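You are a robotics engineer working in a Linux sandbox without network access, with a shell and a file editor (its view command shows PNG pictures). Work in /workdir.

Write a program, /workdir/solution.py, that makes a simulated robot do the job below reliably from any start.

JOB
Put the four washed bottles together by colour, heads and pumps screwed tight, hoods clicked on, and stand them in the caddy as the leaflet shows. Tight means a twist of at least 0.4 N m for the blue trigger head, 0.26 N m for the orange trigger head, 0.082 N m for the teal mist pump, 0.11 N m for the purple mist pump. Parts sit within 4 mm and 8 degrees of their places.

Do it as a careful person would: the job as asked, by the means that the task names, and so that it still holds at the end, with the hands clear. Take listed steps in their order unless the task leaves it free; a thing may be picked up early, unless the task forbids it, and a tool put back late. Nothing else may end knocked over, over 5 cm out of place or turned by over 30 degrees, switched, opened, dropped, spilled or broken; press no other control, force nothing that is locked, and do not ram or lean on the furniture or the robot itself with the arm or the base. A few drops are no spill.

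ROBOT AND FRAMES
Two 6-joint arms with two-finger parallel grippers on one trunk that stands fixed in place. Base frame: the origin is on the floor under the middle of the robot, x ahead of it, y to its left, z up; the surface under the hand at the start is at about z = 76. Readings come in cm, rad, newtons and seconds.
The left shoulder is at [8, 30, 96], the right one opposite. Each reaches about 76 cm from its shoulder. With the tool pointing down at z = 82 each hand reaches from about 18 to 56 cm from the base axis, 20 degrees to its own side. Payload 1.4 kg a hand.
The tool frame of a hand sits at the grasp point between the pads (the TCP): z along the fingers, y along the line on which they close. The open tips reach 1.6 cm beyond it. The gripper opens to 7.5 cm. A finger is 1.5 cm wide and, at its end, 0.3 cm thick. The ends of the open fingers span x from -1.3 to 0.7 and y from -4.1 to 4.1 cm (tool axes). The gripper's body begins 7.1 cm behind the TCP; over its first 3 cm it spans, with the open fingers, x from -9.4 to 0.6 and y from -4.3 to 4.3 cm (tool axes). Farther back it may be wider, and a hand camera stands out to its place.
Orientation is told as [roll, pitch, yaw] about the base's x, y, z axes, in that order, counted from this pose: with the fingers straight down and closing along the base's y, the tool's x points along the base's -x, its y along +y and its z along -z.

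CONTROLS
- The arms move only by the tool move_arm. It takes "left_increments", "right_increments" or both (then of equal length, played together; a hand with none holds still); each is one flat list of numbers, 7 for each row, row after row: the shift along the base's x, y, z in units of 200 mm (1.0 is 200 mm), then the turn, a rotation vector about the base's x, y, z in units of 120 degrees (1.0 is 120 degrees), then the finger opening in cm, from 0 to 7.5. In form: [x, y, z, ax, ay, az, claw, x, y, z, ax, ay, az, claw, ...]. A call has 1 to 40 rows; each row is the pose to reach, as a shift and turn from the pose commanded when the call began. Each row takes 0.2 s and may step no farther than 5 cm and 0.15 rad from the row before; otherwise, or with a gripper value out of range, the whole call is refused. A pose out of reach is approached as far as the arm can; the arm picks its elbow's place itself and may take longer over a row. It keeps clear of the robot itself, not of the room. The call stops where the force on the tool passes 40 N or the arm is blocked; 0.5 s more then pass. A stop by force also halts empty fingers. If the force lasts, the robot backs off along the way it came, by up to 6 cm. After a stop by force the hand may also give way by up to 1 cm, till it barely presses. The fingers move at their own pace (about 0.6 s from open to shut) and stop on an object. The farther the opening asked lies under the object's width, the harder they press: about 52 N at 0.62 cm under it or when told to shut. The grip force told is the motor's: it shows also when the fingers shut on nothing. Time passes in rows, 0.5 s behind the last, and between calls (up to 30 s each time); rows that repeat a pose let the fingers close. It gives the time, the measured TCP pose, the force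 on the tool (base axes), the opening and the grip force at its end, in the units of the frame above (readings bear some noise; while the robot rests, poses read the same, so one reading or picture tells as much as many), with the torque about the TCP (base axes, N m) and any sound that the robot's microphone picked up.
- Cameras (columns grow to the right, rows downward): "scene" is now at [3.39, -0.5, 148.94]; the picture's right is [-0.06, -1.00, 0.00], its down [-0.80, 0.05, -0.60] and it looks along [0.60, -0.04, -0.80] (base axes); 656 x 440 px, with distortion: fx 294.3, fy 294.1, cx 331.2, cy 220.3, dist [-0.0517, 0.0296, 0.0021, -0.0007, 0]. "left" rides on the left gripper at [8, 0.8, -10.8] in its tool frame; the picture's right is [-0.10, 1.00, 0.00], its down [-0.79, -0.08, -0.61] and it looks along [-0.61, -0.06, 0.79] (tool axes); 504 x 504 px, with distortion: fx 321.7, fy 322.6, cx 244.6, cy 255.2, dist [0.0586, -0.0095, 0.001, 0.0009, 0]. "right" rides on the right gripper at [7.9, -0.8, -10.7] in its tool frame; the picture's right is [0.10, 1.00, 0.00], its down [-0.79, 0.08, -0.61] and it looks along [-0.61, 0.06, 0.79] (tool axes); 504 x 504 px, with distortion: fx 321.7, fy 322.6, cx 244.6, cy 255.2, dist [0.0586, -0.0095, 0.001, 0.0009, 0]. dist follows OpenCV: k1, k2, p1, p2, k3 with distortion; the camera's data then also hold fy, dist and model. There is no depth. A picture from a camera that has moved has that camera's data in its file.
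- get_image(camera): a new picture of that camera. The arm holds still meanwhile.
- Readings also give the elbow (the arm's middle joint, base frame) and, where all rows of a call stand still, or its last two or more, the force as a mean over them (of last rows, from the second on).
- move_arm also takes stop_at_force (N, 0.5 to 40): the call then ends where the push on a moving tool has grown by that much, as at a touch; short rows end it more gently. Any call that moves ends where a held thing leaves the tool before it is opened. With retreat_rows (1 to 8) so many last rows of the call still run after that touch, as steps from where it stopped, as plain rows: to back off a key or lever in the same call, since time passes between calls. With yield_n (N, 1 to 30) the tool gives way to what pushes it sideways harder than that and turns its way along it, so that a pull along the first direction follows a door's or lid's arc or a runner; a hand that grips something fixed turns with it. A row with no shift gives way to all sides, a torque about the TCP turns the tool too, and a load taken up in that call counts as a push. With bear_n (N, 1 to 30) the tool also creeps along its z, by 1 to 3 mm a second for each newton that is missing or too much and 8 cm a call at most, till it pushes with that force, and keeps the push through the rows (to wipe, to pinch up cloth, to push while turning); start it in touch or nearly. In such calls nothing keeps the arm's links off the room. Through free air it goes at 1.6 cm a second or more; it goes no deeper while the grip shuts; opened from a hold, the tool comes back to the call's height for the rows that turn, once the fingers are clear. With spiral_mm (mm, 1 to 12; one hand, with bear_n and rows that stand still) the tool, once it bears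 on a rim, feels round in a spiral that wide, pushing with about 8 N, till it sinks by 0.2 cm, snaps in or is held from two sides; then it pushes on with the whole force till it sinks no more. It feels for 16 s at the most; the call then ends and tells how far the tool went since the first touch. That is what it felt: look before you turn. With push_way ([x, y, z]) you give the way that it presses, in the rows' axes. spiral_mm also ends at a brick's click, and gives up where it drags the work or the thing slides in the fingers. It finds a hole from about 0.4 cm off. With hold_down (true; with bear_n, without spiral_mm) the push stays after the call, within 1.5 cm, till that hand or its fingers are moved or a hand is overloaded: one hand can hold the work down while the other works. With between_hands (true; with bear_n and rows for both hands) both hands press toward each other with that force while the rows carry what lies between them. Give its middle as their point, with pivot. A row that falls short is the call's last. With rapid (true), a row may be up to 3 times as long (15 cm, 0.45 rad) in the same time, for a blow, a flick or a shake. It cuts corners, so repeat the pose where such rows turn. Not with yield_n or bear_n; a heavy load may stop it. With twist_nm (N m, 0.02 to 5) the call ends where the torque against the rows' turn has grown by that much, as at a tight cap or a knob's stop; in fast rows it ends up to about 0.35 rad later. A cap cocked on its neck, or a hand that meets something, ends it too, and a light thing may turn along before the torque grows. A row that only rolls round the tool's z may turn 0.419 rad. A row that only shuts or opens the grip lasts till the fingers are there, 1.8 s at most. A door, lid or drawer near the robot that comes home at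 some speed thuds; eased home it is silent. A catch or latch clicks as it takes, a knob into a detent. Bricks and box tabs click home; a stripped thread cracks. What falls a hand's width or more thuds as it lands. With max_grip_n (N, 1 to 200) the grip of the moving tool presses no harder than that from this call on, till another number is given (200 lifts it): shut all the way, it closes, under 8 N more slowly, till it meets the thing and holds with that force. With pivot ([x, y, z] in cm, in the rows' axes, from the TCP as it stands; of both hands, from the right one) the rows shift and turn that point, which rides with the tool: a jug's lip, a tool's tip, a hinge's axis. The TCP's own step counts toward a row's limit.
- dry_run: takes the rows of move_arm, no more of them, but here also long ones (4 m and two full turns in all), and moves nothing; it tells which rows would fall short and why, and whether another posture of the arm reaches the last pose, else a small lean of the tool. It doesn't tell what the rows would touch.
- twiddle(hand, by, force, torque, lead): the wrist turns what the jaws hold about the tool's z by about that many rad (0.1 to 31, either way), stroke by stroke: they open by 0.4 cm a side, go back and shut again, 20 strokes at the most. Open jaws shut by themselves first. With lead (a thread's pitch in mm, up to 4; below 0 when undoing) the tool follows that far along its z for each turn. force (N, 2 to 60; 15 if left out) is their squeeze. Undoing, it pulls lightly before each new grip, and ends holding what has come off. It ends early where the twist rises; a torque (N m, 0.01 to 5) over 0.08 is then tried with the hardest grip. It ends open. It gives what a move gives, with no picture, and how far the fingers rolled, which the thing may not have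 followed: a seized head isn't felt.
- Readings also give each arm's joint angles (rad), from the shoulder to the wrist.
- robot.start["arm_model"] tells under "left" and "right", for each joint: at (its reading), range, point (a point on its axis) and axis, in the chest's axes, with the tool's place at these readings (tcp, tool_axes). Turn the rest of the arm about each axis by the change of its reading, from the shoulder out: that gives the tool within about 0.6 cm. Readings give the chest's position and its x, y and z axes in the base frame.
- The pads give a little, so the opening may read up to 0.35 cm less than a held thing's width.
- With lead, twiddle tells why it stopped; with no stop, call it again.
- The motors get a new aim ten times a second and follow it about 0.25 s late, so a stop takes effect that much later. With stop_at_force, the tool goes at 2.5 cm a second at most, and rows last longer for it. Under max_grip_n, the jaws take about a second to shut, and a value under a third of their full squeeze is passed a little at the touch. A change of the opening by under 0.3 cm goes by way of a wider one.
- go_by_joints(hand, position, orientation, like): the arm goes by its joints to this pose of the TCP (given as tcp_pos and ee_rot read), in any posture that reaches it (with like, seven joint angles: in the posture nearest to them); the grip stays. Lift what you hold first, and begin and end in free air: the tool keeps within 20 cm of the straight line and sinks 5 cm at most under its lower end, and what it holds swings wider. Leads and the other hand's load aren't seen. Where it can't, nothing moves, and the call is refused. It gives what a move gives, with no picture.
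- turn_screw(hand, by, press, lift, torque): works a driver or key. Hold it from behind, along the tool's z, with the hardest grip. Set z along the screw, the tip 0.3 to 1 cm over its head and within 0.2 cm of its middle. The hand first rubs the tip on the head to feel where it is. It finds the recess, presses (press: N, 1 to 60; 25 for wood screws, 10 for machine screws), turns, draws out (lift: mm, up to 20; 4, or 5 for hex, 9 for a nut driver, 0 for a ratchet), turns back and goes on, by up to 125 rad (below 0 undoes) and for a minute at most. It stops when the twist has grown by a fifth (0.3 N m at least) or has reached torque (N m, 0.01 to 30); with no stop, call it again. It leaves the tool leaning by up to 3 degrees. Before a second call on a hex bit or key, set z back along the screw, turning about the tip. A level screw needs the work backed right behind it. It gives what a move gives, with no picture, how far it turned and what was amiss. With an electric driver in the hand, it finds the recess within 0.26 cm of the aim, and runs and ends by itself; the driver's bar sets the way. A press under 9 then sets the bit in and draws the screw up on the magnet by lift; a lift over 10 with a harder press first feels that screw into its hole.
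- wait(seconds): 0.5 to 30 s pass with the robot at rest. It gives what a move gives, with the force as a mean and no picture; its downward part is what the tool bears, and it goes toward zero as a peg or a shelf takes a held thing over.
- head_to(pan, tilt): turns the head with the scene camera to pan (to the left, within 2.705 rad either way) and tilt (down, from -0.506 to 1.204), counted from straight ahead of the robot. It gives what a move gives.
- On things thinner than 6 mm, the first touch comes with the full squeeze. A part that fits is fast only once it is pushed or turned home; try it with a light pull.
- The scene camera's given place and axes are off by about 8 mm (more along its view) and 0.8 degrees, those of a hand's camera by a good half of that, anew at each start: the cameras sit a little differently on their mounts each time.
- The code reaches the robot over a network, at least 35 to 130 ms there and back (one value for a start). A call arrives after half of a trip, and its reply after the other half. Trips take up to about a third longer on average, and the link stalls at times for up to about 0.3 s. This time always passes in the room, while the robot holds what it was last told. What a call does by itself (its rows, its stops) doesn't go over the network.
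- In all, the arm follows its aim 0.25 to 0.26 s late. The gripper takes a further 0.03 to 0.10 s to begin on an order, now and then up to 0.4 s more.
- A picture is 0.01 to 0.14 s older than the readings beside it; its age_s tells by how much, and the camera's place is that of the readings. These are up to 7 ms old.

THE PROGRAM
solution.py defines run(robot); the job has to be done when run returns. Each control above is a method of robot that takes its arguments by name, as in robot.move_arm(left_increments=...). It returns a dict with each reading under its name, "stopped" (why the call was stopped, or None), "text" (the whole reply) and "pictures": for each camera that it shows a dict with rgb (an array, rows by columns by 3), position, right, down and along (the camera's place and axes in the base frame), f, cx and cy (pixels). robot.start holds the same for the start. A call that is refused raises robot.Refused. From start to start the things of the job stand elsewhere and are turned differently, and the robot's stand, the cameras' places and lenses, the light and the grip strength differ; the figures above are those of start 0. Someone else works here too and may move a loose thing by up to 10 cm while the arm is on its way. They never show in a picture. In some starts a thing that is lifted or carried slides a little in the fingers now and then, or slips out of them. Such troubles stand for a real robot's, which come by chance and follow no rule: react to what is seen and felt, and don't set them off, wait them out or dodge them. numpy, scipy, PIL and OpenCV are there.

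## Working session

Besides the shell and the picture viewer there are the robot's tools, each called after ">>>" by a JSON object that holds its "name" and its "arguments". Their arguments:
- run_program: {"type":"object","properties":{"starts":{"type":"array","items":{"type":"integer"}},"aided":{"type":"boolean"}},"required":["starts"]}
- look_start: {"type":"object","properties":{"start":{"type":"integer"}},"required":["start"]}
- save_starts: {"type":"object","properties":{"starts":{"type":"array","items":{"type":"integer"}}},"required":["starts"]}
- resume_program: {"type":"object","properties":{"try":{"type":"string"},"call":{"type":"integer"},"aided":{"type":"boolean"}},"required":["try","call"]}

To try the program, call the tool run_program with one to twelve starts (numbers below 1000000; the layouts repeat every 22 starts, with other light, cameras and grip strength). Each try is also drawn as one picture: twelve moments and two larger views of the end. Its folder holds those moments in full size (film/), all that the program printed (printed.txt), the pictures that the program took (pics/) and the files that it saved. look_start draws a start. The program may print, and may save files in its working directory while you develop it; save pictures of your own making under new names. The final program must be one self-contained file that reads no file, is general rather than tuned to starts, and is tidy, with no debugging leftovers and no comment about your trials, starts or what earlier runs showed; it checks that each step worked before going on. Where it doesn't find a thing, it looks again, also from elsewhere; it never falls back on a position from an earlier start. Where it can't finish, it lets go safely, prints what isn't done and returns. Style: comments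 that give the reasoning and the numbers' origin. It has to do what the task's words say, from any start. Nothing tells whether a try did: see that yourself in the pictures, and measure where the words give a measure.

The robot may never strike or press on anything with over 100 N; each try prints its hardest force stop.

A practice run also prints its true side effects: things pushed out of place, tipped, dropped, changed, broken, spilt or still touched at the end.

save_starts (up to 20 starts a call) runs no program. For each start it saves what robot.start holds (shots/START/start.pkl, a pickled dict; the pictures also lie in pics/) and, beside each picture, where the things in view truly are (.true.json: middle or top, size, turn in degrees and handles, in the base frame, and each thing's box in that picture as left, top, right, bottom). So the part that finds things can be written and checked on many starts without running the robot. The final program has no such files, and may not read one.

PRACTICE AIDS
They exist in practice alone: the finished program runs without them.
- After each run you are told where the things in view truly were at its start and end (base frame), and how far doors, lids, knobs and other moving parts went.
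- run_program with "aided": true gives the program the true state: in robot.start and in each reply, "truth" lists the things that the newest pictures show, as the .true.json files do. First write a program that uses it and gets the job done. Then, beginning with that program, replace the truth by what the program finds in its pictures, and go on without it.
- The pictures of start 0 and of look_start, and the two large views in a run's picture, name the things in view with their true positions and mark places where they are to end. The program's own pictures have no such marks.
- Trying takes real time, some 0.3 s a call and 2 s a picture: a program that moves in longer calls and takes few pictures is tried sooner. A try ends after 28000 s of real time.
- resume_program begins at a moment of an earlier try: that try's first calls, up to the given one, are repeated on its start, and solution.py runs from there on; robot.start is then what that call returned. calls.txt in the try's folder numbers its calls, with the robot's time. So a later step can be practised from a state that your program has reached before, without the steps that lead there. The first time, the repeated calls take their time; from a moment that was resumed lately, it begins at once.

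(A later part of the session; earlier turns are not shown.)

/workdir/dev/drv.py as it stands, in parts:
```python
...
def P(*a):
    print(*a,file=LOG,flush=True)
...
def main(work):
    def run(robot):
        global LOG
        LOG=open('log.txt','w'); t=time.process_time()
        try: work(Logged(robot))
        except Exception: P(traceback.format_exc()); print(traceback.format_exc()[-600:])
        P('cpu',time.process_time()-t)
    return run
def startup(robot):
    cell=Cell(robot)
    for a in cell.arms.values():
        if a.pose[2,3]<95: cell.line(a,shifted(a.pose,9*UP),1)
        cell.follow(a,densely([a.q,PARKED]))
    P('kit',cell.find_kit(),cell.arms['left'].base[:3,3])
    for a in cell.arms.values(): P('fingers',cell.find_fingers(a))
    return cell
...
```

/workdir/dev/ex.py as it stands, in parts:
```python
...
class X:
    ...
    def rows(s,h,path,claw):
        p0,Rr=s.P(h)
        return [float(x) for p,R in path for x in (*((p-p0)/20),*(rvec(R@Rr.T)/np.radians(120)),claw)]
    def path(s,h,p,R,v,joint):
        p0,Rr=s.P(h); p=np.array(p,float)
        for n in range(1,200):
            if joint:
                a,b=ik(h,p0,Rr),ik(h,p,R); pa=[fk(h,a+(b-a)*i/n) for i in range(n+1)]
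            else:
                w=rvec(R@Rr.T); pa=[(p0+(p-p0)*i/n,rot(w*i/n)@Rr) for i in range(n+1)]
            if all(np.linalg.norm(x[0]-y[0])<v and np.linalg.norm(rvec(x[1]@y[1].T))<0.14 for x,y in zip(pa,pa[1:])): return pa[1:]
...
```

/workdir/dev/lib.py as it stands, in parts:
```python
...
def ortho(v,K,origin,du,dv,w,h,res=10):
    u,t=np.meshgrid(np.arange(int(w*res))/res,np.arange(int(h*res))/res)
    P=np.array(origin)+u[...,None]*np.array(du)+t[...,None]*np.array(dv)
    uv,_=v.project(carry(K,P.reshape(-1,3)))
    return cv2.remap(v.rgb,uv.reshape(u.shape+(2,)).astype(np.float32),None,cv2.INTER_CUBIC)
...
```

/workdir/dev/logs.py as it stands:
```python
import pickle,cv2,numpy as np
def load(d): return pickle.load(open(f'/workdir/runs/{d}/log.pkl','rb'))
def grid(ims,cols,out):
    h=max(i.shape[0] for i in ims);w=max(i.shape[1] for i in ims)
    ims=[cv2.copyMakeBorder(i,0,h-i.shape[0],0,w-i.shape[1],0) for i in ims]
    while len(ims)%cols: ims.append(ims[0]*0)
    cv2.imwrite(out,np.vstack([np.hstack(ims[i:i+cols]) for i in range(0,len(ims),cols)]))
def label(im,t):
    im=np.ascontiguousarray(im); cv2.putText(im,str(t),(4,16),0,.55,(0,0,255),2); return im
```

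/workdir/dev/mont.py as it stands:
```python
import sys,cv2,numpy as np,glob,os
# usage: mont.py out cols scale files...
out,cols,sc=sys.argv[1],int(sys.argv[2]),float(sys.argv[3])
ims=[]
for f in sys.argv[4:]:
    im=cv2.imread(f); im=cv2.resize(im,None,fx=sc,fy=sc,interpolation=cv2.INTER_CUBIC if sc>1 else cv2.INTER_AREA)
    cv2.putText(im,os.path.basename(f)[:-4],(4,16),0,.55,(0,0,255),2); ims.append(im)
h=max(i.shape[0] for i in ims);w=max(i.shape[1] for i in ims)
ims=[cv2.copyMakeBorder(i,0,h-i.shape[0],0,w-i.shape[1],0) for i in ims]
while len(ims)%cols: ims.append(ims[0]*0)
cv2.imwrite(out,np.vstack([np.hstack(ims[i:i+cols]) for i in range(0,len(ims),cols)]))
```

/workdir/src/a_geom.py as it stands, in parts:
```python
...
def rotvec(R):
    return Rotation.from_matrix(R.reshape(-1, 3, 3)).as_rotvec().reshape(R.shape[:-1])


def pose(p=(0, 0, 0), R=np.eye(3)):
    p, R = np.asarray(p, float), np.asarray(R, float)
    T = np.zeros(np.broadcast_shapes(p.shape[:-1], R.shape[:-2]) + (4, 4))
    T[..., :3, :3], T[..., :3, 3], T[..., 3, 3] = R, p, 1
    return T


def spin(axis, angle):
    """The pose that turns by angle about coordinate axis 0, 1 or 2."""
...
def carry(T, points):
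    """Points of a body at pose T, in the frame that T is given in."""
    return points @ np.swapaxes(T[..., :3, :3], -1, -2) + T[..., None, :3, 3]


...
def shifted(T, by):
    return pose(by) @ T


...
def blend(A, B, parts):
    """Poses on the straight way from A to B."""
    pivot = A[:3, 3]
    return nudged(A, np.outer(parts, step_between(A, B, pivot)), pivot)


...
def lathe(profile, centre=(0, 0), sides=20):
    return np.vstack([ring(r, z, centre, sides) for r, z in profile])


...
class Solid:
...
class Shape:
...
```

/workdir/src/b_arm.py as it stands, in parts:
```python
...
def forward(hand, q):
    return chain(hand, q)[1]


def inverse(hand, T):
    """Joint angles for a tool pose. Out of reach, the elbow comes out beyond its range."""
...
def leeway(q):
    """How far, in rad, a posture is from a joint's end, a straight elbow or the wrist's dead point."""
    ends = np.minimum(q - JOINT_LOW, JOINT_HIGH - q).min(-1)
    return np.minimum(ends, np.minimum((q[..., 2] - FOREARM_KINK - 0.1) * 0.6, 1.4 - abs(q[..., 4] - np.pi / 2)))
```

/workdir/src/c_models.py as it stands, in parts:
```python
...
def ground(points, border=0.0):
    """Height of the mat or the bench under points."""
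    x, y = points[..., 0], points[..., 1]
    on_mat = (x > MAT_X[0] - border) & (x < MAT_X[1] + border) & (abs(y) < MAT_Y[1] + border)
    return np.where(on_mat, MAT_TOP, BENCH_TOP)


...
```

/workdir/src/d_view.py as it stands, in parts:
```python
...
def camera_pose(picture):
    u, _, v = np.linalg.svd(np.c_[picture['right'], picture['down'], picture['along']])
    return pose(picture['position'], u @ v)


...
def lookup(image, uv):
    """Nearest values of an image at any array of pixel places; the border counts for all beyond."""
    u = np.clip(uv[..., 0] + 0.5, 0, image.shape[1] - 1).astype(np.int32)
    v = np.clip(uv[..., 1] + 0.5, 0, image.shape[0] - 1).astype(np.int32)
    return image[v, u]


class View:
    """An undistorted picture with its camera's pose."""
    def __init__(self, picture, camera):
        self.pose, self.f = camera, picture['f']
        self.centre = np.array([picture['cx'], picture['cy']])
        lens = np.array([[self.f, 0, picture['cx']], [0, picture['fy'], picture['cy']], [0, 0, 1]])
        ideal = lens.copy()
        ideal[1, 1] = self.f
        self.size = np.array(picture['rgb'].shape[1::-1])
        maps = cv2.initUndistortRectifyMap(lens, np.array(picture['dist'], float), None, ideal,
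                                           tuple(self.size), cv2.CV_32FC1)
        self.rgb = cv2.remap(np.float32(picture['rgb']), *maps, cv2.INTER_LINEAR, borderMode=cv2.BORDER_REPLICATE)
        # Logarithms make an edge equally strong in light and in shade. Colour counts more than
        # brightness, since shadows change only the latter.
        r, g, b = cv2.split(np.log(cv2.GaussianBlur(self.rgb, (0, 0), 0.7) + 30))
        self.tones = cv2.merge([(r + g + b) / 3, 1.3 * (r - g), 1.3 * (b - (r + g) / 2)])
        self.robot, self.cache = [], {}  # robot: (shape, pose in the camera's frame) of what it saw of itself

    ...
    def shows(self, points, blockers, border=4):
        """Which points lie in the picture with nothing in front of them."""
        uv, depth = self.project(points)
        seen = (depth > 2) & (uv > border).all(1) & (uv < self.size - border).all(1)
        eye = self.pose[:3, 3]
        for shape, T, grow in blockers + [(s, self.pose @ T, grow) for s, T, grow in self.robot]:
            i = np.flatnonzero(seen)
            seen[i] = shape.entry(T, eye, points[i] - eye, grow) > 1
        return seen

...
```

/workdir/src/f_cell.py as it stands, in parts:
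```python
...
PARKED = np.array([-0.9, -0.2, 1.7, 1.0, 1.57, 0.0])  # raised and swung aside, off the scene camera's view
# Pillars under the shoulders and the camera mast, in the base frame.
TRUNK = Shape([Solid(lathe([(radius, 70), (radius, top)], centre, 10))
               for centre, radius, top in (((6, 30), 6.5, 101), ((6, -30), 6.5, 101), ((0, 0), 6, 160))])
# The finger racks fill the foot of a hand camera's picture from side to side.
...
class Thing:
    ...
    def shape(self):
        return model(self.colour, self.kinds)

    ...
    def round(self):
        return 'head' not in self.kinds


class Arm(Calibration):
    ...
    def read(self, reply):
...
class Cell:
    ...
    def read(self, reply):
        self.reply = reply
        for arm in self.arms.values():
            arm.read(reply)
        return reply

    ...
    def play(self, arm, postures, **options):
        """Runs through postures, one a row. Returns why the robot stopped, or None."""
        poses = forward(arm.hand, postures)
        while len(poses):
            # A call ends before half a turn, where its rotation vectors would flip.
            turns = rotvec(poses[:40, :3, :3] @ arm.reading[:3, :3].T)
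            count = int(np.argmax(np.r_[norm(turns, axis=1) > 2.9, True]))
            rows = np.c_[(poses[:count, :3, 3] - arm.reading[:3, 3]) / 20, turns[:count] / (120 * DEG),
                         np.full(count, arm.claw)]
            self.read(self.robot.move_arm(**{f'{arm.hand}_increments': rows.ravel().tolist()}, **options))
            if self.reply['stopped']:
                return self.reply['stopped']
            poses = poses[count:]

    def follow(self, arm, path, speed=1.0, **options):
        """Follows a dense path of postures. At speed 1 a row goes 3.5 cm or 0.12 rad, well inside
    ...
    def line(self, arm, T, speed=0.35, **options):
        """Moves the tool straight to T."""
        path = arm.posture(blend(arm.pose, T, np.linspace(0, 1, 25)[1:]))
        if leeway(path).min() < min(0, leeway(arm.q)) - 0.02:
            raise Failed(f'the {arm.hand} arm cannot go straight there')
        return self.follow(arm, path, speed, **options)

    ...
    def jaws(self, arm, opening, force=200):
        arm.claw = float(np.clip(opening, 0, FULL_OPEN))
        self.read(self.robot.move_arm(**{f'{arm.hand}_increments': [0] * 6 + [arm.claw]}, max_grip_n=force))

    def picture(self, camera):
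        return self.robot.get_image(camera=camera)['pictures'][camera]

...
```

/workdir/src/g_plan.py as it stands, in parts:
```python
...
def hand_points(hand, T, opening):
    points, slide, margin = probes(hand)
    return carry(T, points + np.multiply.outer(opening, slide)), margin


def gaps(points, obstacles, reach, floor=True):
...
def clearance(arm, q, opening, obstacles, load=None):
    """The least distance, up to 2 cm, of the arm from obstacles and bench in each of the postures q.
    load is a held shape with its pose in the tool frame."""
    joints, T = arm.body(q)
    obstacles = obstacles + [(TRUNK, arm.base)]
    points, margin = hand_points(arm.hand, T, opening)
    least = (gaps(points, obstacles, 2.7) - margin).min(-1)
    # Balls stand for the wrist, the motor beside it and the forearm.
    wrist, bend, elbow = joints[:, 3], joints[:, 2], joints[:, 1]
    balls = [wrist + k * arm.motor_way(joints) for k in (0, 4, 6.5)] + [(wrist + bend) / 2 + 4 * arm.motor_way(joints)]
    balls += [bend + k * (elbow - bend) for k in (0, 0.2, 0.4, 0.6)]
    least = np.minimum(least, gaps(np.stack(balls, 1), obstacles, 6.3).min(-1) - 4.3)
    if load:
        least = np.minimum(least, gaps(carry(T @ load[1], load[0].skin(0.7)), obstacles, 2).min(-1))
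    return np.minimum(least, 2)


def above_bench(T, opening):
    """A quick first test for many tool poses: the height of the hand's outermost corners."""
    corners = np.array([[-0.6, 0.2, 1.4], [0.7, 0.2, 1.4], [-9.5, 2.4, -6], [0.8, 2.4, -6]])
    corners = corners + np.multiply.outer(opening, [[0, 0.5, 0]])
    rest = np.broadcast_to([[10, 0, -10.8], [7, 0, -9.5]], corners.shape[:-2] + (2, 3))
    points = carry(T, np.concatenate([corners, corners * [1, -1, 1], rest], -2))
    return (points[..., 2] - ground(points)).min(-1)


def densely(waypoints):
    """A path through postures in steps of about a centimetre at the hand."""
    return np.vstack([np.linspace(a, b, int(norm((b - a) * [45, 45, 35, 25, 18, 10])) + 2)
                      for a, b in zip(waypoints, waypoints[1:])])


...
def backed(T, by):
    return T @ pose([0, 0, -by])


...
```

```bash
cd /workdir/runs/011_start11; tail -n +11 log.txt | cut -c1-2500; python ../../dev/mont.py ../../v/a.png 3 0.7 $(ls pics/*left.png | tail -5) $(ls pics/*scene.png | tail -1)
```

```text
 #8 t14.8  l n20 p[29.96, 0.08, 95.1] F[-1.0, 2.4, 0.3] T[-0.01, 0.03, -0.06] o7.49/0.1   
0.8322353363037109 {'stopped': None, 'text': 'every row is in reach', 'every row is in reach': '', 'truth': [{'name': 'blue sprayer body', 'centre': [44.2, 3.6, 82.4], 'size': [5.6, 5.5, 11.7], 'yaw': 14.0, 'tilt': 0, 'foot_top_z': [76.6, 88.3]}, {'name': 'teal mister body', 'centre': [45.4, 31.4, 81.0], 'size': [3.8, 3.8, 8.8], 'yaw': -34.0, 'tilt': 0, 'foot_top_z': [76.6, 85.4]}, {'name': 'purple mister body', 'centre': [38.5, 19.5, 81.0], 'size': [3.2, 3.2, 8.8], 'yaw': 43.0, 'tilt': 0, 'foot_top_z': [76.6, 85.4]}, {'name': 'orange sprayer body', 'centre': [46.9, 19.3, 82.4], 'size': [5.1, 5.0, 11.7], 'yaw': 153.0, 'tilt': 0, 'foot_top_z':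 [76.6, 88.3]}, {'name': 'blue trigger head', 'centre': [60.4, -20.0, 84.7], 'size': [7.8, 3.3, 14.4], 'yaw': 0.0, 'tilt': 0, 'foot_top_z': [77.5, 91.9]}, {'name': 'orange trigger head', 'centre': [55.0, -34.8, 79.0], 'size': [7.8, 3.3, 14.4], 'yaw': -84.0, 'tilt': 102, 'foot_top_z': [75.8, 82.1]}, {'name': 'teal mist pump', 'centre': [50.5, -20.0, 82.6], 'size': [2.4, 2.4, 10.1], 'yaw': -90.0, 'tilt': 0, 'foot_top_z': [77.6, 87.6]}, {'name': 'purple mist pump', 'centre': [50.5, -27.0, 82.6], 'size': [2.4, 2.4, 10.1], 'yaw': -90.0, 'tilt': 0, 'foot_top_z': [77.6, 87.6]}, {'name': 'teal spray hood', 'centre': [36.3, -18.2, 77.2], 'size': [2.2, 2.2, 2.4], 'yaw': 124.0, 'tilt': 0, 'foot_top_z': [76.0, 78.3]}, {'name': 'purple spray hood', 'centre': [44.9, -28.6, 77.8], 'size': [2.2, 2.2, 2.4], 'yaw': -43.0, 'tilt': 0, 'foot_top_z': [76.6, 78.9]}, {'name': 'brown work mat', 'centre': [52.5, 0.0, 81.3], 'size': [76.0, 30.0, 10.6], 'yaw': -90.0, 'tilt': 0, 'foot_top_z': [76.0, 86.6]}, {'name': 'bottle caddy', 'centre': [54.5, 0.0, 78.4], 'size': [28.0, 8.2, 3.6], 'yaw': -90.0, 'tilt': 0, 'foot_top_z': [76.6, 80.2]}, {'name': 'left bench drawer', 'centre': [54.8, 23.0, 63.3], 'handles': [[34.9, 23.0, 65.9]], 'moves': 'slides', 'axis': [-1.0, 0.0, 0.0], 'now': 0.0, 'shut_open': [0.0, 31.0]}], 'pictures': {}}
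0.23559212684631348 {'stopped': None, 'text': 'every row is in reach', 'every row is in reach': '', 'truth': [{'name': 'blue sprayer body', 'centre': [44.2, 3.6, 82.4], 'size': [5.6, 5.5, 11.7], 'yaw': 14.0, 'tilt': 0, 'foot_top_z': [76.6, 88.3]}, {'name': 'teal mister body', 'centre': [45.4, 31.4, 81.0], 'size': [3.8, 3.8, 8.8], 'yaw': -34.0, 'tilt': 0, 'foot_top_z': [76.6, 85.4]}, {'name': 'purple mister body', 'centre': [38.5, 19.5, 81.0], 'size': [3.2, 3.2, 8.8], 'yaw': 43.0, 'tilt': 0, 'foot_top_z': [76.6, 85.4]}, {'name': 'orange sprayer body', 'centre': [46.9, 19.3, 82.4], 'size': [5.1, 5.0, 11.7], 'yaw': 153.0, 'tilt': 0, 'foot_top_z': [76.6, 88.3]}, {'name': 'blue trigger head', 'centre': [60.4, -20.0, 84.7], 'size': [7.8, 3.3, 14.4], 'yaw': 0.0, 'tilt': 0, 'foot_top_z': [77.5, 91.9]}, {'name': 'orange trigger head', 'centre': [55.0, -34.8, 79.0], 'size': [7.8, 3.3, 14.4], 'yaw': -84.0, 'tilt': 102, 'foot_top_z': [75.8, 82.1]}, {'name': 'teal mist pump', 'centre': [50.5, -20.0, 82.6], 'size': [2.4, 2.4, 10.1], 'yaw': -90.0, 'tilt': 0, 'foot_top_z': [77.6, 87.6]}, {'name': 'purple mist pump', 'centre': [50.5, -27.0, 82.6], 'size': [2.4, 2.4, 10.1], 'yaw': -90.0, 'tilt': 0, 'foot_top_z': [77.6, 87.6]}, {'name': 'teal spray hood', 'centre': [36.3, -18.2, 77.2], 'size': [2.2, 2.2, 2.4], 'yaw': 124.0, 'tilt': 0, 'foot_top_z': [76.0, 78.3]}, {'name': 'purple spray hood', 'centre': [44.9, -28.6, 77.8], 'size': [2.2, 2.2, 2.4], 'yaw': -43.0, 'tilt': 0, 'foot_top_z': [76.6, 78.9]}, {'name': 'brown work mat', 'centre': [52.5, 0.0, 81.3], 'size': [76.0, 30.0, 10.6], 'yaw': -90.0, 'tilt': 0, 'foot_top_z': [76.0, 86.6]}, {'name': 'bottle caddy', 'centre': [54.5, 0.0, 78.4], 'size': [28.0, 8.2, 3.6], 'yaw': -90.0, 'tilt': 0, 'foot_top_z': [76.6, 80.2]}, {'name': 'left bench drawer',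 'centre': [54.8, 23.0, 63.3], 'handles': [[34.9, 23.0, 65.9]], 'moves': 'slides', 'axis': [-1.0, 0.0, 0.0], 'now': 0.0, 'shut_open': [0.0, 31.0]}], 'pictures': {}}
0.17766189575195312 {'stopped': None, 'text': 'every row is in reach', 'every row is in reach': '', 'truth': [{'name': 'blue sprayer body', 'centre': [44.2, 3.6, 82.4], 'size': [5.6, 5.5, 11.7], 'yaw': 14.0, 'tilt': 0, 'foot_top_z': [76.6, 88.3]}, {'name': 'teal mister body', 'centre': [45.4, 31.4, 81.0], 'size': [3.8, 3.8, 8.8], 'yaw': -34.0, 'tilt': 0, 'foot_top_z': [76.6, 85.4]}, {'name': 'purple mister body', 'centre': [38.5, 19.5, 81.0], 'size': [3.2, 3.2, 8.8], 'yaw': 43.0, 'tilt': 0, 'foot_top_z': [76.6, 85.4]}, {'name': 'orange sprayer body', 'centre': [46.9, 19.3, 82.4], 'size': [5.1, 5.0, 11.7], 'yaw': 153.0, 'tilt': 0, 'foot_top_z': [76.6, 88.3]}, {'name': 'blue trigger head', 'centre': [60.4, -20.0, 84.7], 'size': [7.8, 3.3, 14.4], 'yaw': 0.0, 'tilt': 0, 'foot_top_z': [77.5, 91.9]}, {'name': 'orange trigger head', 'centre': [55.0, -34.8, 79.0], 'size': [7.8, 3.3, 14.4], 'yaw': -84.0, 'tilt': 102, 'foot_top_z': [75.8, 82.1]}, {'name': 'teal mist pump', 'centre': [50.5, -20.0, 82.6], 'size': [2.4, 2.4, 10.1], 'yaw': -90.0, 'tilt': 0, 'foot_top_z': [77.6, 87.6]}, {'name': 'purple mist pump', 'centre': [50.5, -27.0, 82.6], 'size': [2.4, 2.4, 10.1], 'yaw': -90.0, 'tilt': 0, 'foot_top_z': [77.6, 87.6]}, {'name': 'teal spray hood', 'centre': [36.3, -18.2, 77.2], 'size': [2.2, 2.2, 2.4], 'yaw': 124.0, 'tilt': 0, 'foot_top_z': [76.0, 78.3]}, {'name': 'purple spray hood', 'centre': [44.9, -28.6, 77.8], 'size': [2.2, 2.2, 2.4], 'yaw': -43.0, 'tilt': 0, 'foot_top_z': [76.6, 78.9]}, {'name': 'brown work mat', 'centre': [52.5, 0.0, 81.3], 'size': [76.0, 30.0, 10.6], 'yaw': -90.0, 'tilt': 0, 'foot_top_z': [76.0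, 86.6]}, {'name': 'bottle caddy', 'centre': [54.5, 0.0, 78.4], 'size': [28.0, 8.2, 3.6], 'yaw': -90.0, 'tilt': 0, 'foot_top_z': [76.6, 80.2]}, {'name': 'left bench drawer', 'centre': [54.8, 23.0, 63.3], 'handles': [[34.9, 23.0, 65.9]], 'moves': 'slides', 'axis': [-1.0, 0.0, 0.0], 'now': 0.0, 'shut_open': [0.0, 31.0]}], 'pictures': {}}
{'left': {'at': [-0.00105, 0.47281, 0.0, 1.6174, 1.04475, 1.57394, -0.00157], 'range': [[-2.58309, 3.01942], [-1.53589, 2.05949], [0.0, 0.0], [0.03491, 3.05433], [-1.53589, 1.53589], [0.03491, 3.10669], [-2.05949, 2.05949]], 'point': [[6.0, 30.0, -4.09], [8.0, 30.0, 0.0], [8.0, 30.0, 0.0], [20.02, 30.01, 23.5], [44.27, 30.04, 16.56], [48.27, 30.05, 9.18], [44.34, 30.05, 5.63]], 'axis': [[0.0, 0.0, -1.0], [-0.0011, 1.0, 0.0], [0.0, 0.0, 0.0], [-0.0011, 1.0, 0.0], [-0.0011, 1.0, 0.0], [1.0, 0.0011, 0.0068], [-0.0068, -0.0031, 1.0]], 'slides': [False, False, False, False, False, False, False], 'tcp': [40.03, 30.09, -7.5], 'tool_axes': [[-1.0, 0.0005, -0.0068], [0.0004, 1.0, 0.0031], [0.0068, 0.0031, -1.0]]}, 'right': {'at': [-0.00087, 0.47333, 0.0, 1.62001, 1.04772, 1.57359, -0.00262], 'range': [[-2.58309, 3.01942], [-1.53589, 2.05949], [0.0, 0.0], [0.03491, 3.05433], [-1.53589, 1.53589], [0.03491, 3.10669], [-2.05949, 2.05949]], 'point': [[6.0, -30.0, -4.09], [8.0, -30.0, 0.0], [8.0, -30.0, 0.0], [20.03, -30.01, 23.5], [44.26, -30.03, 16.47], [48.21, -30.04, 9.07], [44.27, -30.05, 5.54]], 'axis': [[0.0, 0.0, 1.0], [0.0009, 1.0, 0.0], [0.0, 0.0, 0.0], [0.0009, 1.0, 0.0], [0.0009, 1.0, 0.0], [-1.0, 0.0009, -0.0006], [0.0006, -0.0028, -1.0]], 'slides': [False, False, False, False, False, False, False], 'tcp': [39.87, -30.09, -7.56], 'tool_axes': [[-1.0, -0.0017, -0.0006], [-0.0017, 1.0, -0.0028], [0.0006, -0.0028, -1.0]]}}
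['stopped', 'text', 't', 'left_tcp_pos', 'left_ee_rot', 'left_ft_force', 'left_torque', 'left_opening', 'left_grip_force', 'left_joint angles', 'left_elbow', 'right_tcp_pos', 'right_ee_rot', 'right_ft_force', 'right_torque', 'right_opening', 'right_grip_force', 'right_joint angles', 'right_elbow', 'chest position', 'chest axes', 'head pan, tilt', 'truth', 'pictures', 'arm_model']
 #9 t17.0  l n6 p[29.02, -15.0, 91.86] F[-1.4, 3.7, 0.0] T[0.0, -0.02, -0.04] o7.49/0.0   
 #10 pic left
 #11 t18.3  l n3 p[27.11, -20.07, 90.0] F[-2.0, 6.3, -0.6] T[-0.02, 0.03, -0.02] o7.49/0.0   
 #12 pic left
 #13 t19.7  l n3 p[26.94, -19.93, 86.07] F[-0.7, -0.2, 1.2] T[0.05, -0.01, -0.04] o7.49/0.1   
 #14 pic left
 #15 t20.9  l n2 p[27.01, -21.21, 85.17] F[-1.0, 8.2, 3.6] T[0.26, 0.5, -0.19] o7.49/0.0  ["left hand out of reach, approached as far as the arm can: row 2 (row 2: the arm would meet the robot's body; short by 0.4 cm and 0.0 rad)"] 
 #16 pic left
 #17 t21.8  l n2 p[26.97, -21.26, 85.12] F[0.6, 5.5, 5.7] T[0.37, 0.54, -0.22] o7.49/0.0  ["left hand out of reach, approached as far as the arm can: row 1 (row 1: the arm would meet the robot's body; short by 0.6 cm and 0.017 rad)"] 
 #18 pic left
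 #19 pic scene
cpu 1.471560536
```

View /workdir/v/a.png

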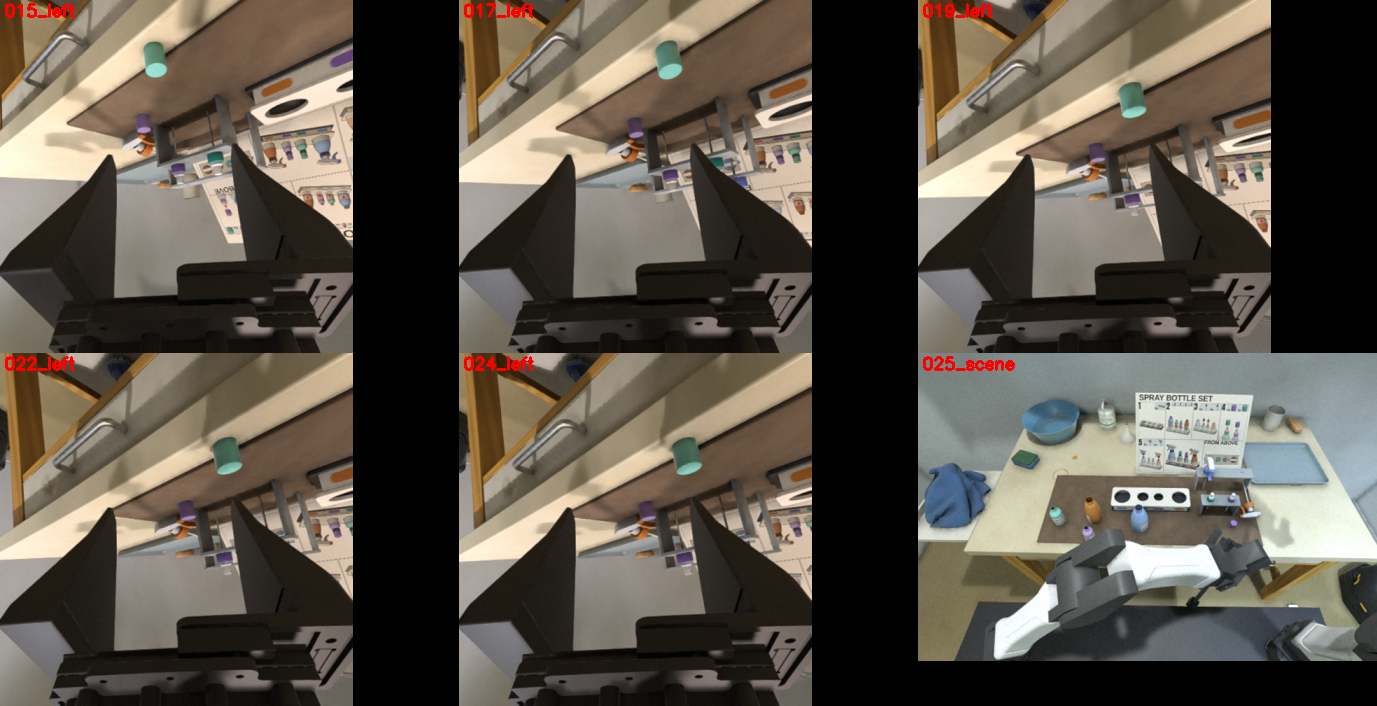

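```bash
cd /workdir/dev; cat > t8.py <<'E'
from lib import *
import json
def vw(f):
    d=json.load(open(f+'.json')); d['rgb']=cv2.imread(f+'.png')[...,::-1].copy(); return View(d,camera_pose(d))
ims=[]
for f in ['../runs/011_start11/pics/025_scene','../runs/010_start15/pics/006_scene']:
    v=vw(f); im=ortho(v,HOME,[30,60,89.3],[0,-1,0],[-1,0,0],120,40,10).clip(0,255).astype(np.uint8)[...,::-1].copy()
    for x in range(0,40,5): cv2.putText(im,str(30-x),(0,x*10+4),0,.4,(0,0,255),1); cv2.line(im,(20,x*10),(1200,x*10),(0,0,120),1)
    for y in range(0,120,10): cv2.putText(im,str(60-y),(y*10,12),0,.4,(0,0,255),1)
    ims.append(im)
grid(ims,1,'../v/a.png')
E
python t8.py
cat > ../solution.py <<'E'
import sys
sys.path.insert(0,'/workdir/dev')
from drv import *
def dry(robot,cell,a,qs):
    T=forward(a.hand,np.array(qs)); rows=np.c_[(T[:,:3,3]-a.reading[:3,3])/20,rotvec(T[:,:3,:3]@a.reading[:3,:3].T)/(120*DEG),np.full(len(T),7.5)]
    r=robot.r.dry_run(**{a.hand+'_increments':rows.ravel().tolist()}); return r['text']
def work(robot):
    cell=startup(robot); R,L=cell.arms['right'],cell.arms['left']
    def TT(p,az,tilt,roll=0): return pose(p)@spin(2,az*DEG)@spin(1,-tilt*DEG)@spin(2,roll*DEG)@TOOL_DOWN
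    q0=inverse('left',TT([30,0,95],-33,46))
    cell.follow(L,densely([L.q,q0]))
    for a,b in (([30,-20,85],[20,-20,85]),([35,-10,80],[20,-10,80]),([20,-10,100],[20,-10,80]),([33,0,85],[18,0,85]),([15,0,100],[15,0,80])):
        Ts=blend(TT(a,-33,46),TT(b,-33,46),np.linspace(0,1,31)); P(a,b,dry(robot,cell,L,inverse('left',Ts)))
    cell.follow(L,densely([L.q,PARKED]))
    # hand to hand
    cell.follow(R,densely([R.q,inverse('right',TT([33,-12,99],30,0))])); cell.jaws(R,2.3)
    T1=TT([33,-12,94],-57,85)
    q=inverse('left',backed(T1,10)); P(q,leeway(q),leeway(inverse('left',T1)))
    cell.follow(L,densely([L.q,[0.3,-.3,1.9,0,1.57,0],q]))
    P(dry(robot,cell,L,inverse('left',blend(backed(T1,10),T1,np.linspace(0,1,21)))))
    P(dry(robot,cell,L,inverse('left',blend(backed(T1,10),shifted(T1,6*UP),np.linspace(0,1,21)))))
    cell.follow(L,inverse('left',blend(backed(T1,10),T1,np.linspace(0,1,21))),.4)
    for c in('scene','left','right'): cell.picture(c)
    for d in (1,-1):
        q=inverse('right',np.array([TT([33,-12,99],30,0,d*r) for r in range(0,110,5)])); P(d,leeway(q).round(1)); P(dry(robot,cell,R,q))
run=main(work)
E
```

```text
(no output)
```

View /workdir/v/a.png

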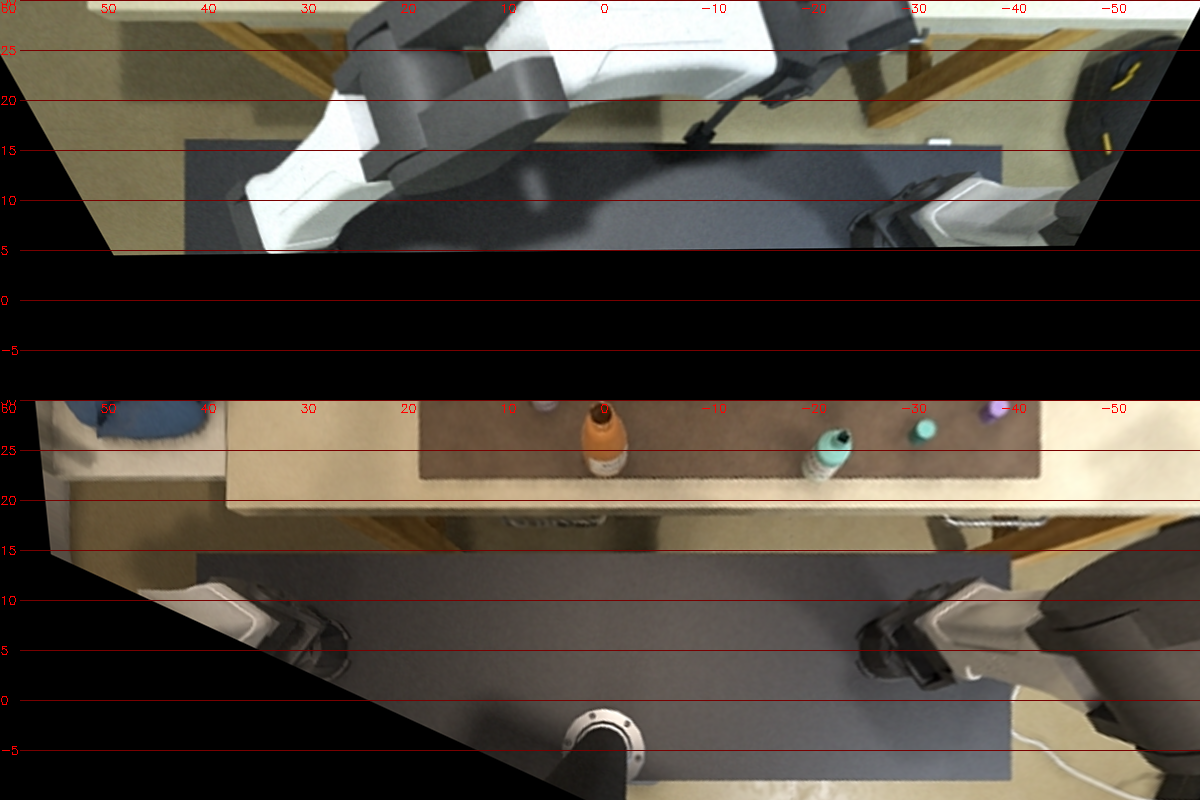

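>>> {"name": "run_program", "arguments": {"starts": [11]}}

```text
start 11: the program ran to its end; ended at 34 s after 25 calls; force stops 0; side effects: none; picture: runs/012_start11/film.png
truly, at the start (base frame, cm): blue sprayer body middle [44.2, 3.6, 82.4], turned 14.0 degrees; teal mister body middle [45.4, 31.4, 81.0], turned -34.0 degrees; purple mister body middle [38.5, 19.5, 81.0], turned 43.0 degrees; orange sprayer body middle [46.9, 19.3, 82.4], turned 153.0 degrees; blue trigger head middle [60.4, -20.0, 84.7], turned 0.0 degrees; orange trigger head middle [55.0, -34.8, 79.0], turned -84.0 degrees; teal mist pump middle [50.5, -20.0, 82.6], turned -90.0 degrees; purple mist pump middle [50.5, -27.0, 82.6], turned -90.0 degrees; teal spray hood middle [36.3, -18.2, 77.2], turned 124.0 degrees; purple spray hood middle [44.9, -28.6, 77.8], turned -43.0 degrees; left bench drawer middle [54.8, 23.0, 63.3], slid to 0.0 (shut 0.0, open 31.0); right bench drawer middle [54.8, -39.0, 63.3], slid to 0.0 (shut 0.0, open 31.0); brown work mat middle [52.5, 0.0, 81.3], turned -90.0 degrees; bottle caddy middle [54.5, 0.0, 78.4], turned -90.0 degrees; bottle leaflet middle [78.5, -15.0, 89.3], turned -90.0 degrees; sponge middle [75.0, 53.0, 77.6]
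truly, at the end (base frame, cm): blue sprayer body middle [44.2, 3.6, 82.4], turned 14.0 degrees; teal mister body middle [45.4, 31.4, 81.0], turned -34.0 degrees; purple mister body middle [38.5, 19.5, 81.0], turned 43.0 degrees; orange sprayer body middle [46.9, 19.3, 82.4], turned 153.0 degrees; blue trigger head middle [60.4, -20.0, 84.7], turned 0.0 degrees; orange trigger head middle [55.0, -34.8, 79.0], turned -84.0 degrees; teal mist pump middle [50.5, -20.0, 82.6], turned -90.0 degrees; purple mist pump middle [50.5, -27.0, 82.6], turned -90.0 degrees; teal spray hood middle [36.3, -18.2, 77.2], turned 124.0 degrees; purple spray hood middle [44.9, -28.6, 77.8], turned -43.0 degrees; brown work mat middle [52.5, 0.0, 81.3], turned -90.0 degrees; bottle caddy middle [54.5, 0.0, 78.4], turned -90.0 degrees; bottle leaflet middle [78.5, -15.0, 89.3], turned -90.0 degrees; right bench drawer middle [54.8, -39.0, 63.3], slid to 0.0 (shut 0.0, open 31.0)
truly, parts that move: left bench drawer slides from 0 (shut) to 310 (open) mm: 0 at the start, 0 to 0 on the way, 0 at the end; right bench drawer slides from 0 (shut) to 310 (open) mm: 0 at the start, 0 to 0 on the way, 0 at the end
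```

```bash
cd /workdir/runs/012_start11; tail -n +11 log.txt | cut -c1-700; python ../../dev/mont.py ../../v/a.png 2 1 $(ls pics/*left.png | tail -1) $(ls pics/*right.png | tail -1) $(ls pics/*scene.png | tail -1) film/11*
```

```text
 #8 t14.6  l n20 p[29.97, 0.06, 95.03] F[-2.3, 4.0, -1.7] T[-0.05, -0.02, 0.02] o7.49/0.1   
[30, -20, 85] [20, -20, 85] left hand would fall short: row 7, 8, 9, 10, 11, 12, 13, 14, 15, 16, 17, 18, 19, 20, 21, 22, 23, 24, 25, 26, 27, 28, 29, 30, 31 (row 7: the arm would meet the robot's body; short by 0.4 cm and 0.0 rad; no clear posture reaches the last pose from here; it does with the tool turned by [0.0, 0.227, -0.14] rad about the base axes)
[35, -10, 80] [20, -10, 80] left hand would fall short: row 13, 14, 15, 16, 17, 18, 19, 20, 21, 22, 23, 24, 25, 26, 27, 28, 29, 30, 31 (row 13: the arm would meet the robot's body; short by 0.7 cm and 0.0 rad; no clear posture reaches the last pose from here)
[20, -10, 100] [20, -10, 80] left hand would fall short: row 24, 25, 26, 27, 28, 29, 30, 31 (row 24: the arm would meet the robot's body; short by 0.7 cm and 0.0 rad; no clear posture reaches the last pose from here)
[33, 0, 85] [18, 0, 85] left hand would fall short: row 11, 12, 13, 14, 15, 16, 17, 18, 19, 20, 21, 22, 23, 24, 25, 26, 27, 28, 29, 30, 31 (row 11: the arm would meet the robot's body; short by 0.3 cm and 0.0 rad; no clear posture reaches the last pose from here)
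[15, 0, 100] [15, 0, 80] left hand would fall short: row 20, 21, 22, 23, 24, 25, 26, 27, 28, 29, 30, 31 (row 20: the arm would meet the robot's body; short by 0.3 cm and 0.0 rad; no clear posture reaches the last pose from here)
 #9 t19.8  l n20 p[25.74, 54.84, 107.68] F[-1.0, -2.5, -2.6] T[0.06, -0.06, 0.04] o7.49/0.0   
 #10 t23.4  r n15 p[32.98, -11.94, 99.12] F[-2.2, -1.7, -1.8] T[0.02, 0.0, 0.02] o7.49/0.0   
 #11 t24.6  r n1 p[32.97, -11.91, 99.11] F[-1.8, -1.4, -0.8] T[0.04, 0.0, 0.01] o2.3/0.2 {'max_grip_n': 200}  
[ 1.    0.02  2.78 -1.14  1.58  0.  ] 0.27411414833087155 0.45083341595039794
 #12 t30.8  l n28 p[27.58, -3.57, 94.76] F[3.3, -2.9, -1.3] T[0.04, 0.03, -0.02] o7.49/0.0   
every row is in reach
every row is in reach
 #13 t33.5  l n9 p[32.94, -12.04, 94.23] F[-0.6, 1.8, 1.6] T[-0.03, 0.01, -0.05] o7.49/0.1   
 #14 pic scene
 #15 pic left
 #16 pic right
1 [0.1 0.1 0.1 0.1 0.1 0.1 0.1 0.1 0.1 0.1 0.1 0.1 0.1 0.1 0.1 0.1 0.1 0.2 0.2 0.2 0.2 0.2]
every row is in reach
-1 [0.1 0.1 0.1 0.1 0.1 0.1 0.1 0.1 0.1 0.1 0.1 0.1 0.1 0.1 0.1 0.1 0.2 0.2 0.2 0.2 0.2 0.2]
every row is in reach
cpu 1.263928446
```

View /workdir/v/a.png

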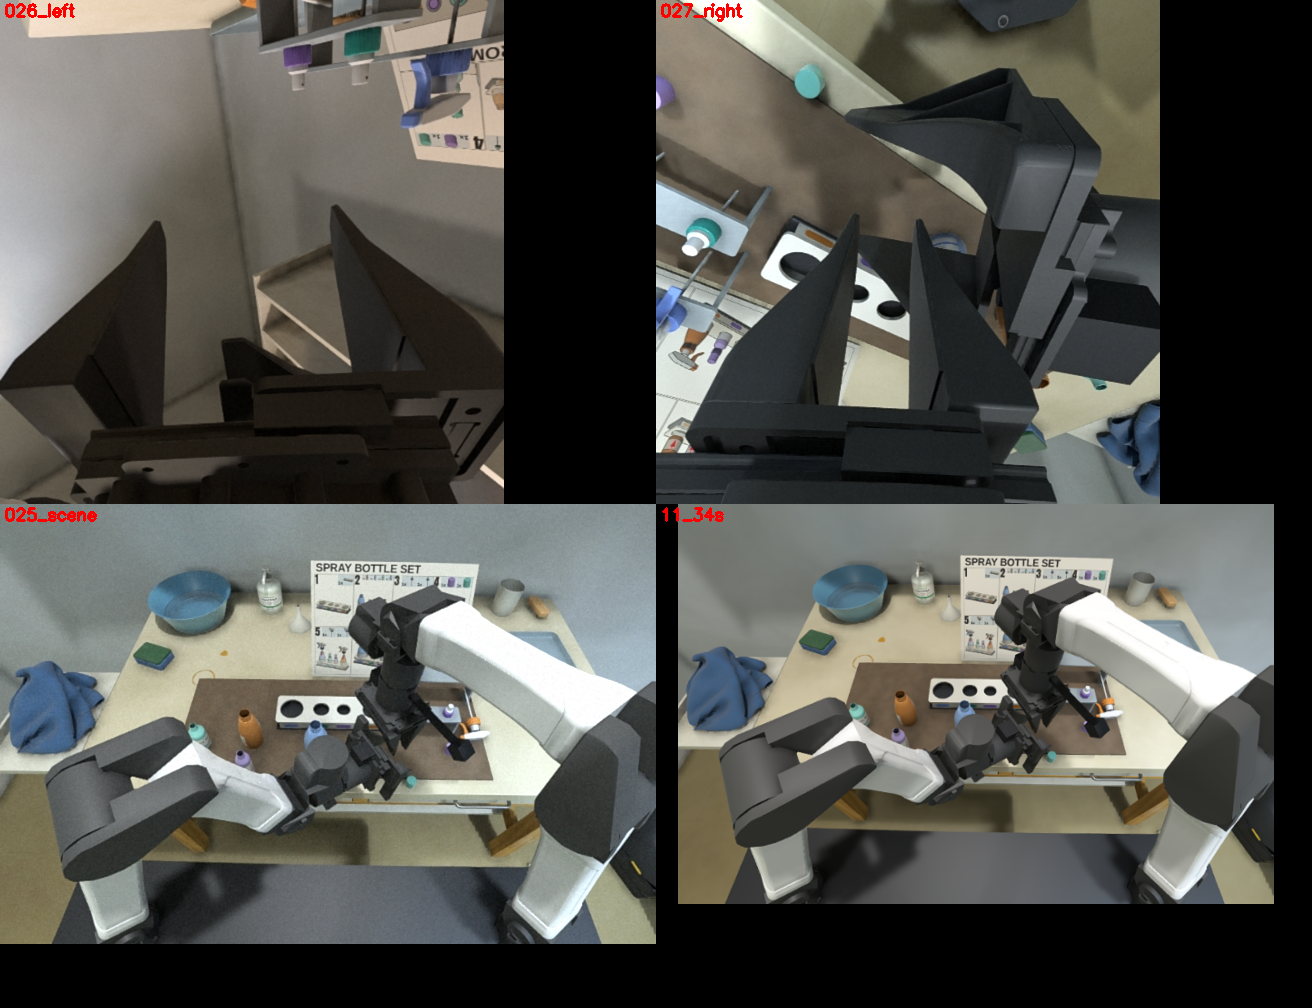

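```bash
cd /workdir; python - <<'E'
def sub(p,a,b):
    s=open(p).read(); assert a in s,(p,a); open(p,'w').write(s.replace(a,b))
sub('src/f_cell.py','''# Pillars under the shoulders and the camera mast, in the base frame.
TRUNK = Shape([Solid(lathe([(radius, 70), (radius, top)], centre, 10))
               for centre, radius, top in (((6, 30), 6.5, 101), ((6, -30), 6.5, 101), ((0, 0), 6, 160))])''',
'''# The plate that carries the arms, with the margin that the robot keeps from it, both shoulders
# and the camera mast, in the base frame.
TRUNK = Shape([Solid(box((-12, 17.4), (-45, 45), (70, 86.2)))]
              + [Solid(lathe([(radius, 70), (radius, top)], centre, 10))
                 for centre, radius, top in (((6, 30), 7, 101), ((6, -30), 7, 101), ((-3, 0), 7, 160))])''')
sub('src/f_cell.py','''            if self.reply['stopped']:
                return self.reply['stopped']
''','''            if self.reply['stopped'] or 'out of reach' in self.reply['text']:
                return self.reply['stopped'] or 'out of reach'
''')
sub('src/g_plan.py','''    obstacles = obstacles + [(TRUNK, arm.base)]
    points, margin = hand_points(arm.hand, T, opening)
    least = (gaps(points, obstacles, 2.7) - margin).min(-1)
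''','''    points, margin = hand_points(arm.hand, T, opening)
    least = np.minimum((gaps(points, obstacles, 2.7) - margin).min(-1), off_trunk(arm, q, opening))
''')
sub('src/g_plan.py','''def above_bench(T, opening):
    """A quick first test for many tool poses: the height of the hand's outermost corners."""
    corners = np.array([[-0.6, 0.2, 1.4], [0.7, 0.2, 1.4], [-9.5, 2.4, -6], [0.8, 2.4, -6]])
    corners = corners + np.multiply.outer(opening, [[0, 0.5, 0]])
    rest = np.broadcast_to([[10, 0, -10.8], [7, 0, -9.5]], corners.shape[:-2] + (2, 3))
    points = carry(T, np.concatenate([corners, corners * [1, -1, 1], rest], -2))
    return (points[..., 2] - ground(points)).min(-1)
''','''def extremes(T, opening):
    """The outermost corners of fingers and camera: enough for quick tests of many tool poses."""
    corners = np.array([[-0.6, 0.2, 1.4], [0.7, 0.2, 1.4], [-9.5, 2.4, -6], [0.8, 2.4, -6]])
    corners = corners + np.multiply.outer(opening, [[0, 0.5, 0]])
    camera = [[x, y, z] for x, z in ((10.1, -11.2), (8.7, -9.3), (7.9, -12.9)) for y in (-2, 2)]
    camera = np.broadcast_to(camera, corners.shape[:-2] + (6, 3))
    return carry(T, np.concatenate([corners, corners * [1, -1, 1], camera], -2))


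def above_bench(T, opening):
    points = extremes(T, opening)
    return (points[..., 2] - ground(points)).min(-1)


def off_trunk(arm, q, opening):
    """The robot keeps off itself by its own readings, so this test does without the calibration."""
    return gaps(extremes(forward(arm.hand, q), opening), [(TRUNK, HOME)], 2, False).min(-1)
''')
sub('src/d_view.py','''        self.robot, self.cache''','''        # A patch of pure black is no part of the room, and its border is no edge.
        self.lit = cv2.erode(np.uint8(cv2.blur(self.rgb.max(2), (9, 9)) > 2.5), np.ones((21, 21))) > 0
        self.robot, self.cache''')
sub('src/d_view.py','''(uv < self.size - border).all(1)
''','''(uv < self.size - border).all(1) & lookup(self.lit, uv)
''')
E
cp runs/010_start15/solution.py solution.py
```

```text
(no output)
```

>>> {"name": "run_program", "arguments": {"starts": [15], "aided": true}}

```text
start 15: the program ran to its end; ended at 100 s after 64 calls; force stops 0; side effects: sb teal pump is still touched; picture: runs/013_start15/film.png
truly, at the start (base frame, cm): blue sprayer body middle [53.8, -1.5, 82.4], turned -52.0 degrees; teal mister body middle [28.7, -25.6, 81.0], turned -163.0 degrees; purple mister body middle [36.8, 7.4, 81.0], turned -121.0 degrees; orange sprayer body middle [29.9, 0.1, 82.4], turned -38.0 degrees; blue trigger head middle [50.4, -35.0, 84.7], turned 0.0 degrees; orange trigger head middle [47.1, -51.6, 79.0], turned -122.0 degrees; teal mist pump middle [40.4, -35.3, 82.6], turned -28.0 degrees; purple mist pump middle [40.5, -42.0, 82.6], turned -90.0 degrees; teal spray hood middle [32.4, -37.8, 77.8], turned -114.0 degrees; purple spray hood middle [35.1, -46.4, 77.8], turned 35.0 degrees; sponge middle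 [65.0, 38.0, 77.6]; blue gym shorts middle [45.7, 57.9, 79.5], its own corners (two of the hem, then the upper outer ends) [[46.9, 62.2, 76.1], [35.2, 61.5, 76.1], [34.0, 50.6, 76.5], [48.6, 48.1, 76.2]], the middle of its top edge [38.3, 55.3, 76.2], 18% lying open; left bench drawer middle [44.8, 8.0, 63.3], slid to 0.0 (shut 0.0, open 31.0); right bench drawer middle [44.8, -54.0, 63.3], slid to 0.0 (shut 0.0, open 31.0)
truly, at the end (base frame, cm): blue sprayer body middle [53.8, -1.5, 82.4], turned -52.0 degrees; teal mister body middle [35.6, -22.6, 81.0], turned -134.0 degrees; purple mister body middle [36.8, 7.4, 81.0], turned -121.0 degrees; orange sprayer body middle [29.9, 0.1, 82.4], turned -38.0 degrees; blue trigger head middle [50.4, -35.0, 84.7], turned 0.0 degrees; orange trigger head middle [47.1, -51.6, 79.0], turned -122.0 degrees; teal mist pump middle [35.6, -22.6, 82.9], turned -15.0 degrees; purple mist pump middle [40.5, -42.0, 82.6], turned -90.0 degrees; teal spray hood middle [32.4, -37.8, 77.8], turned -114.0 degrees; purple spray hood middle [35.1, -46.4, 77.8], turned 35.0 degrees; brown work mat middle [42.5, -15.0, 81.3], turned -90.0 degrees; bottle caddy middle [44.5, -15.0, 78.4], turned -90.0 degrees; bottle leaflet middle [68.5, -30.0, 89.3], turned -90.0 degrees; blue gym shorts middle [45.7, 57.9, 79.5], its own corners (two of the hem, then the upper outer ends) [[46.9, 62.2, 76.1], [35.2, 61.5, 76.1], [34.0, 50.6, 76.5], [48.6, 48.1, 76.2]], the middle of its top edge [38.3, 55.3, 76.2], 18% lying open; left bench drawer middle [44.8, 8.0, 63.3], slid to 0.0 (shut 0.0, open 31.0); right bench drawer middle [44.8, -54.0, 63.3], slid to 0.0 (shut 0.0, open 31.0)
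truly, parts that move: left bench drawer slides from 0 (shut) to 310 (open) mm: 0 at the start, 0 to 0 on the way, 0 at the end; right bench drawer slides from 0 (shut) to 310 (open) mm: 0 at the start, 0 to 0 on the way, 0 at the end
```

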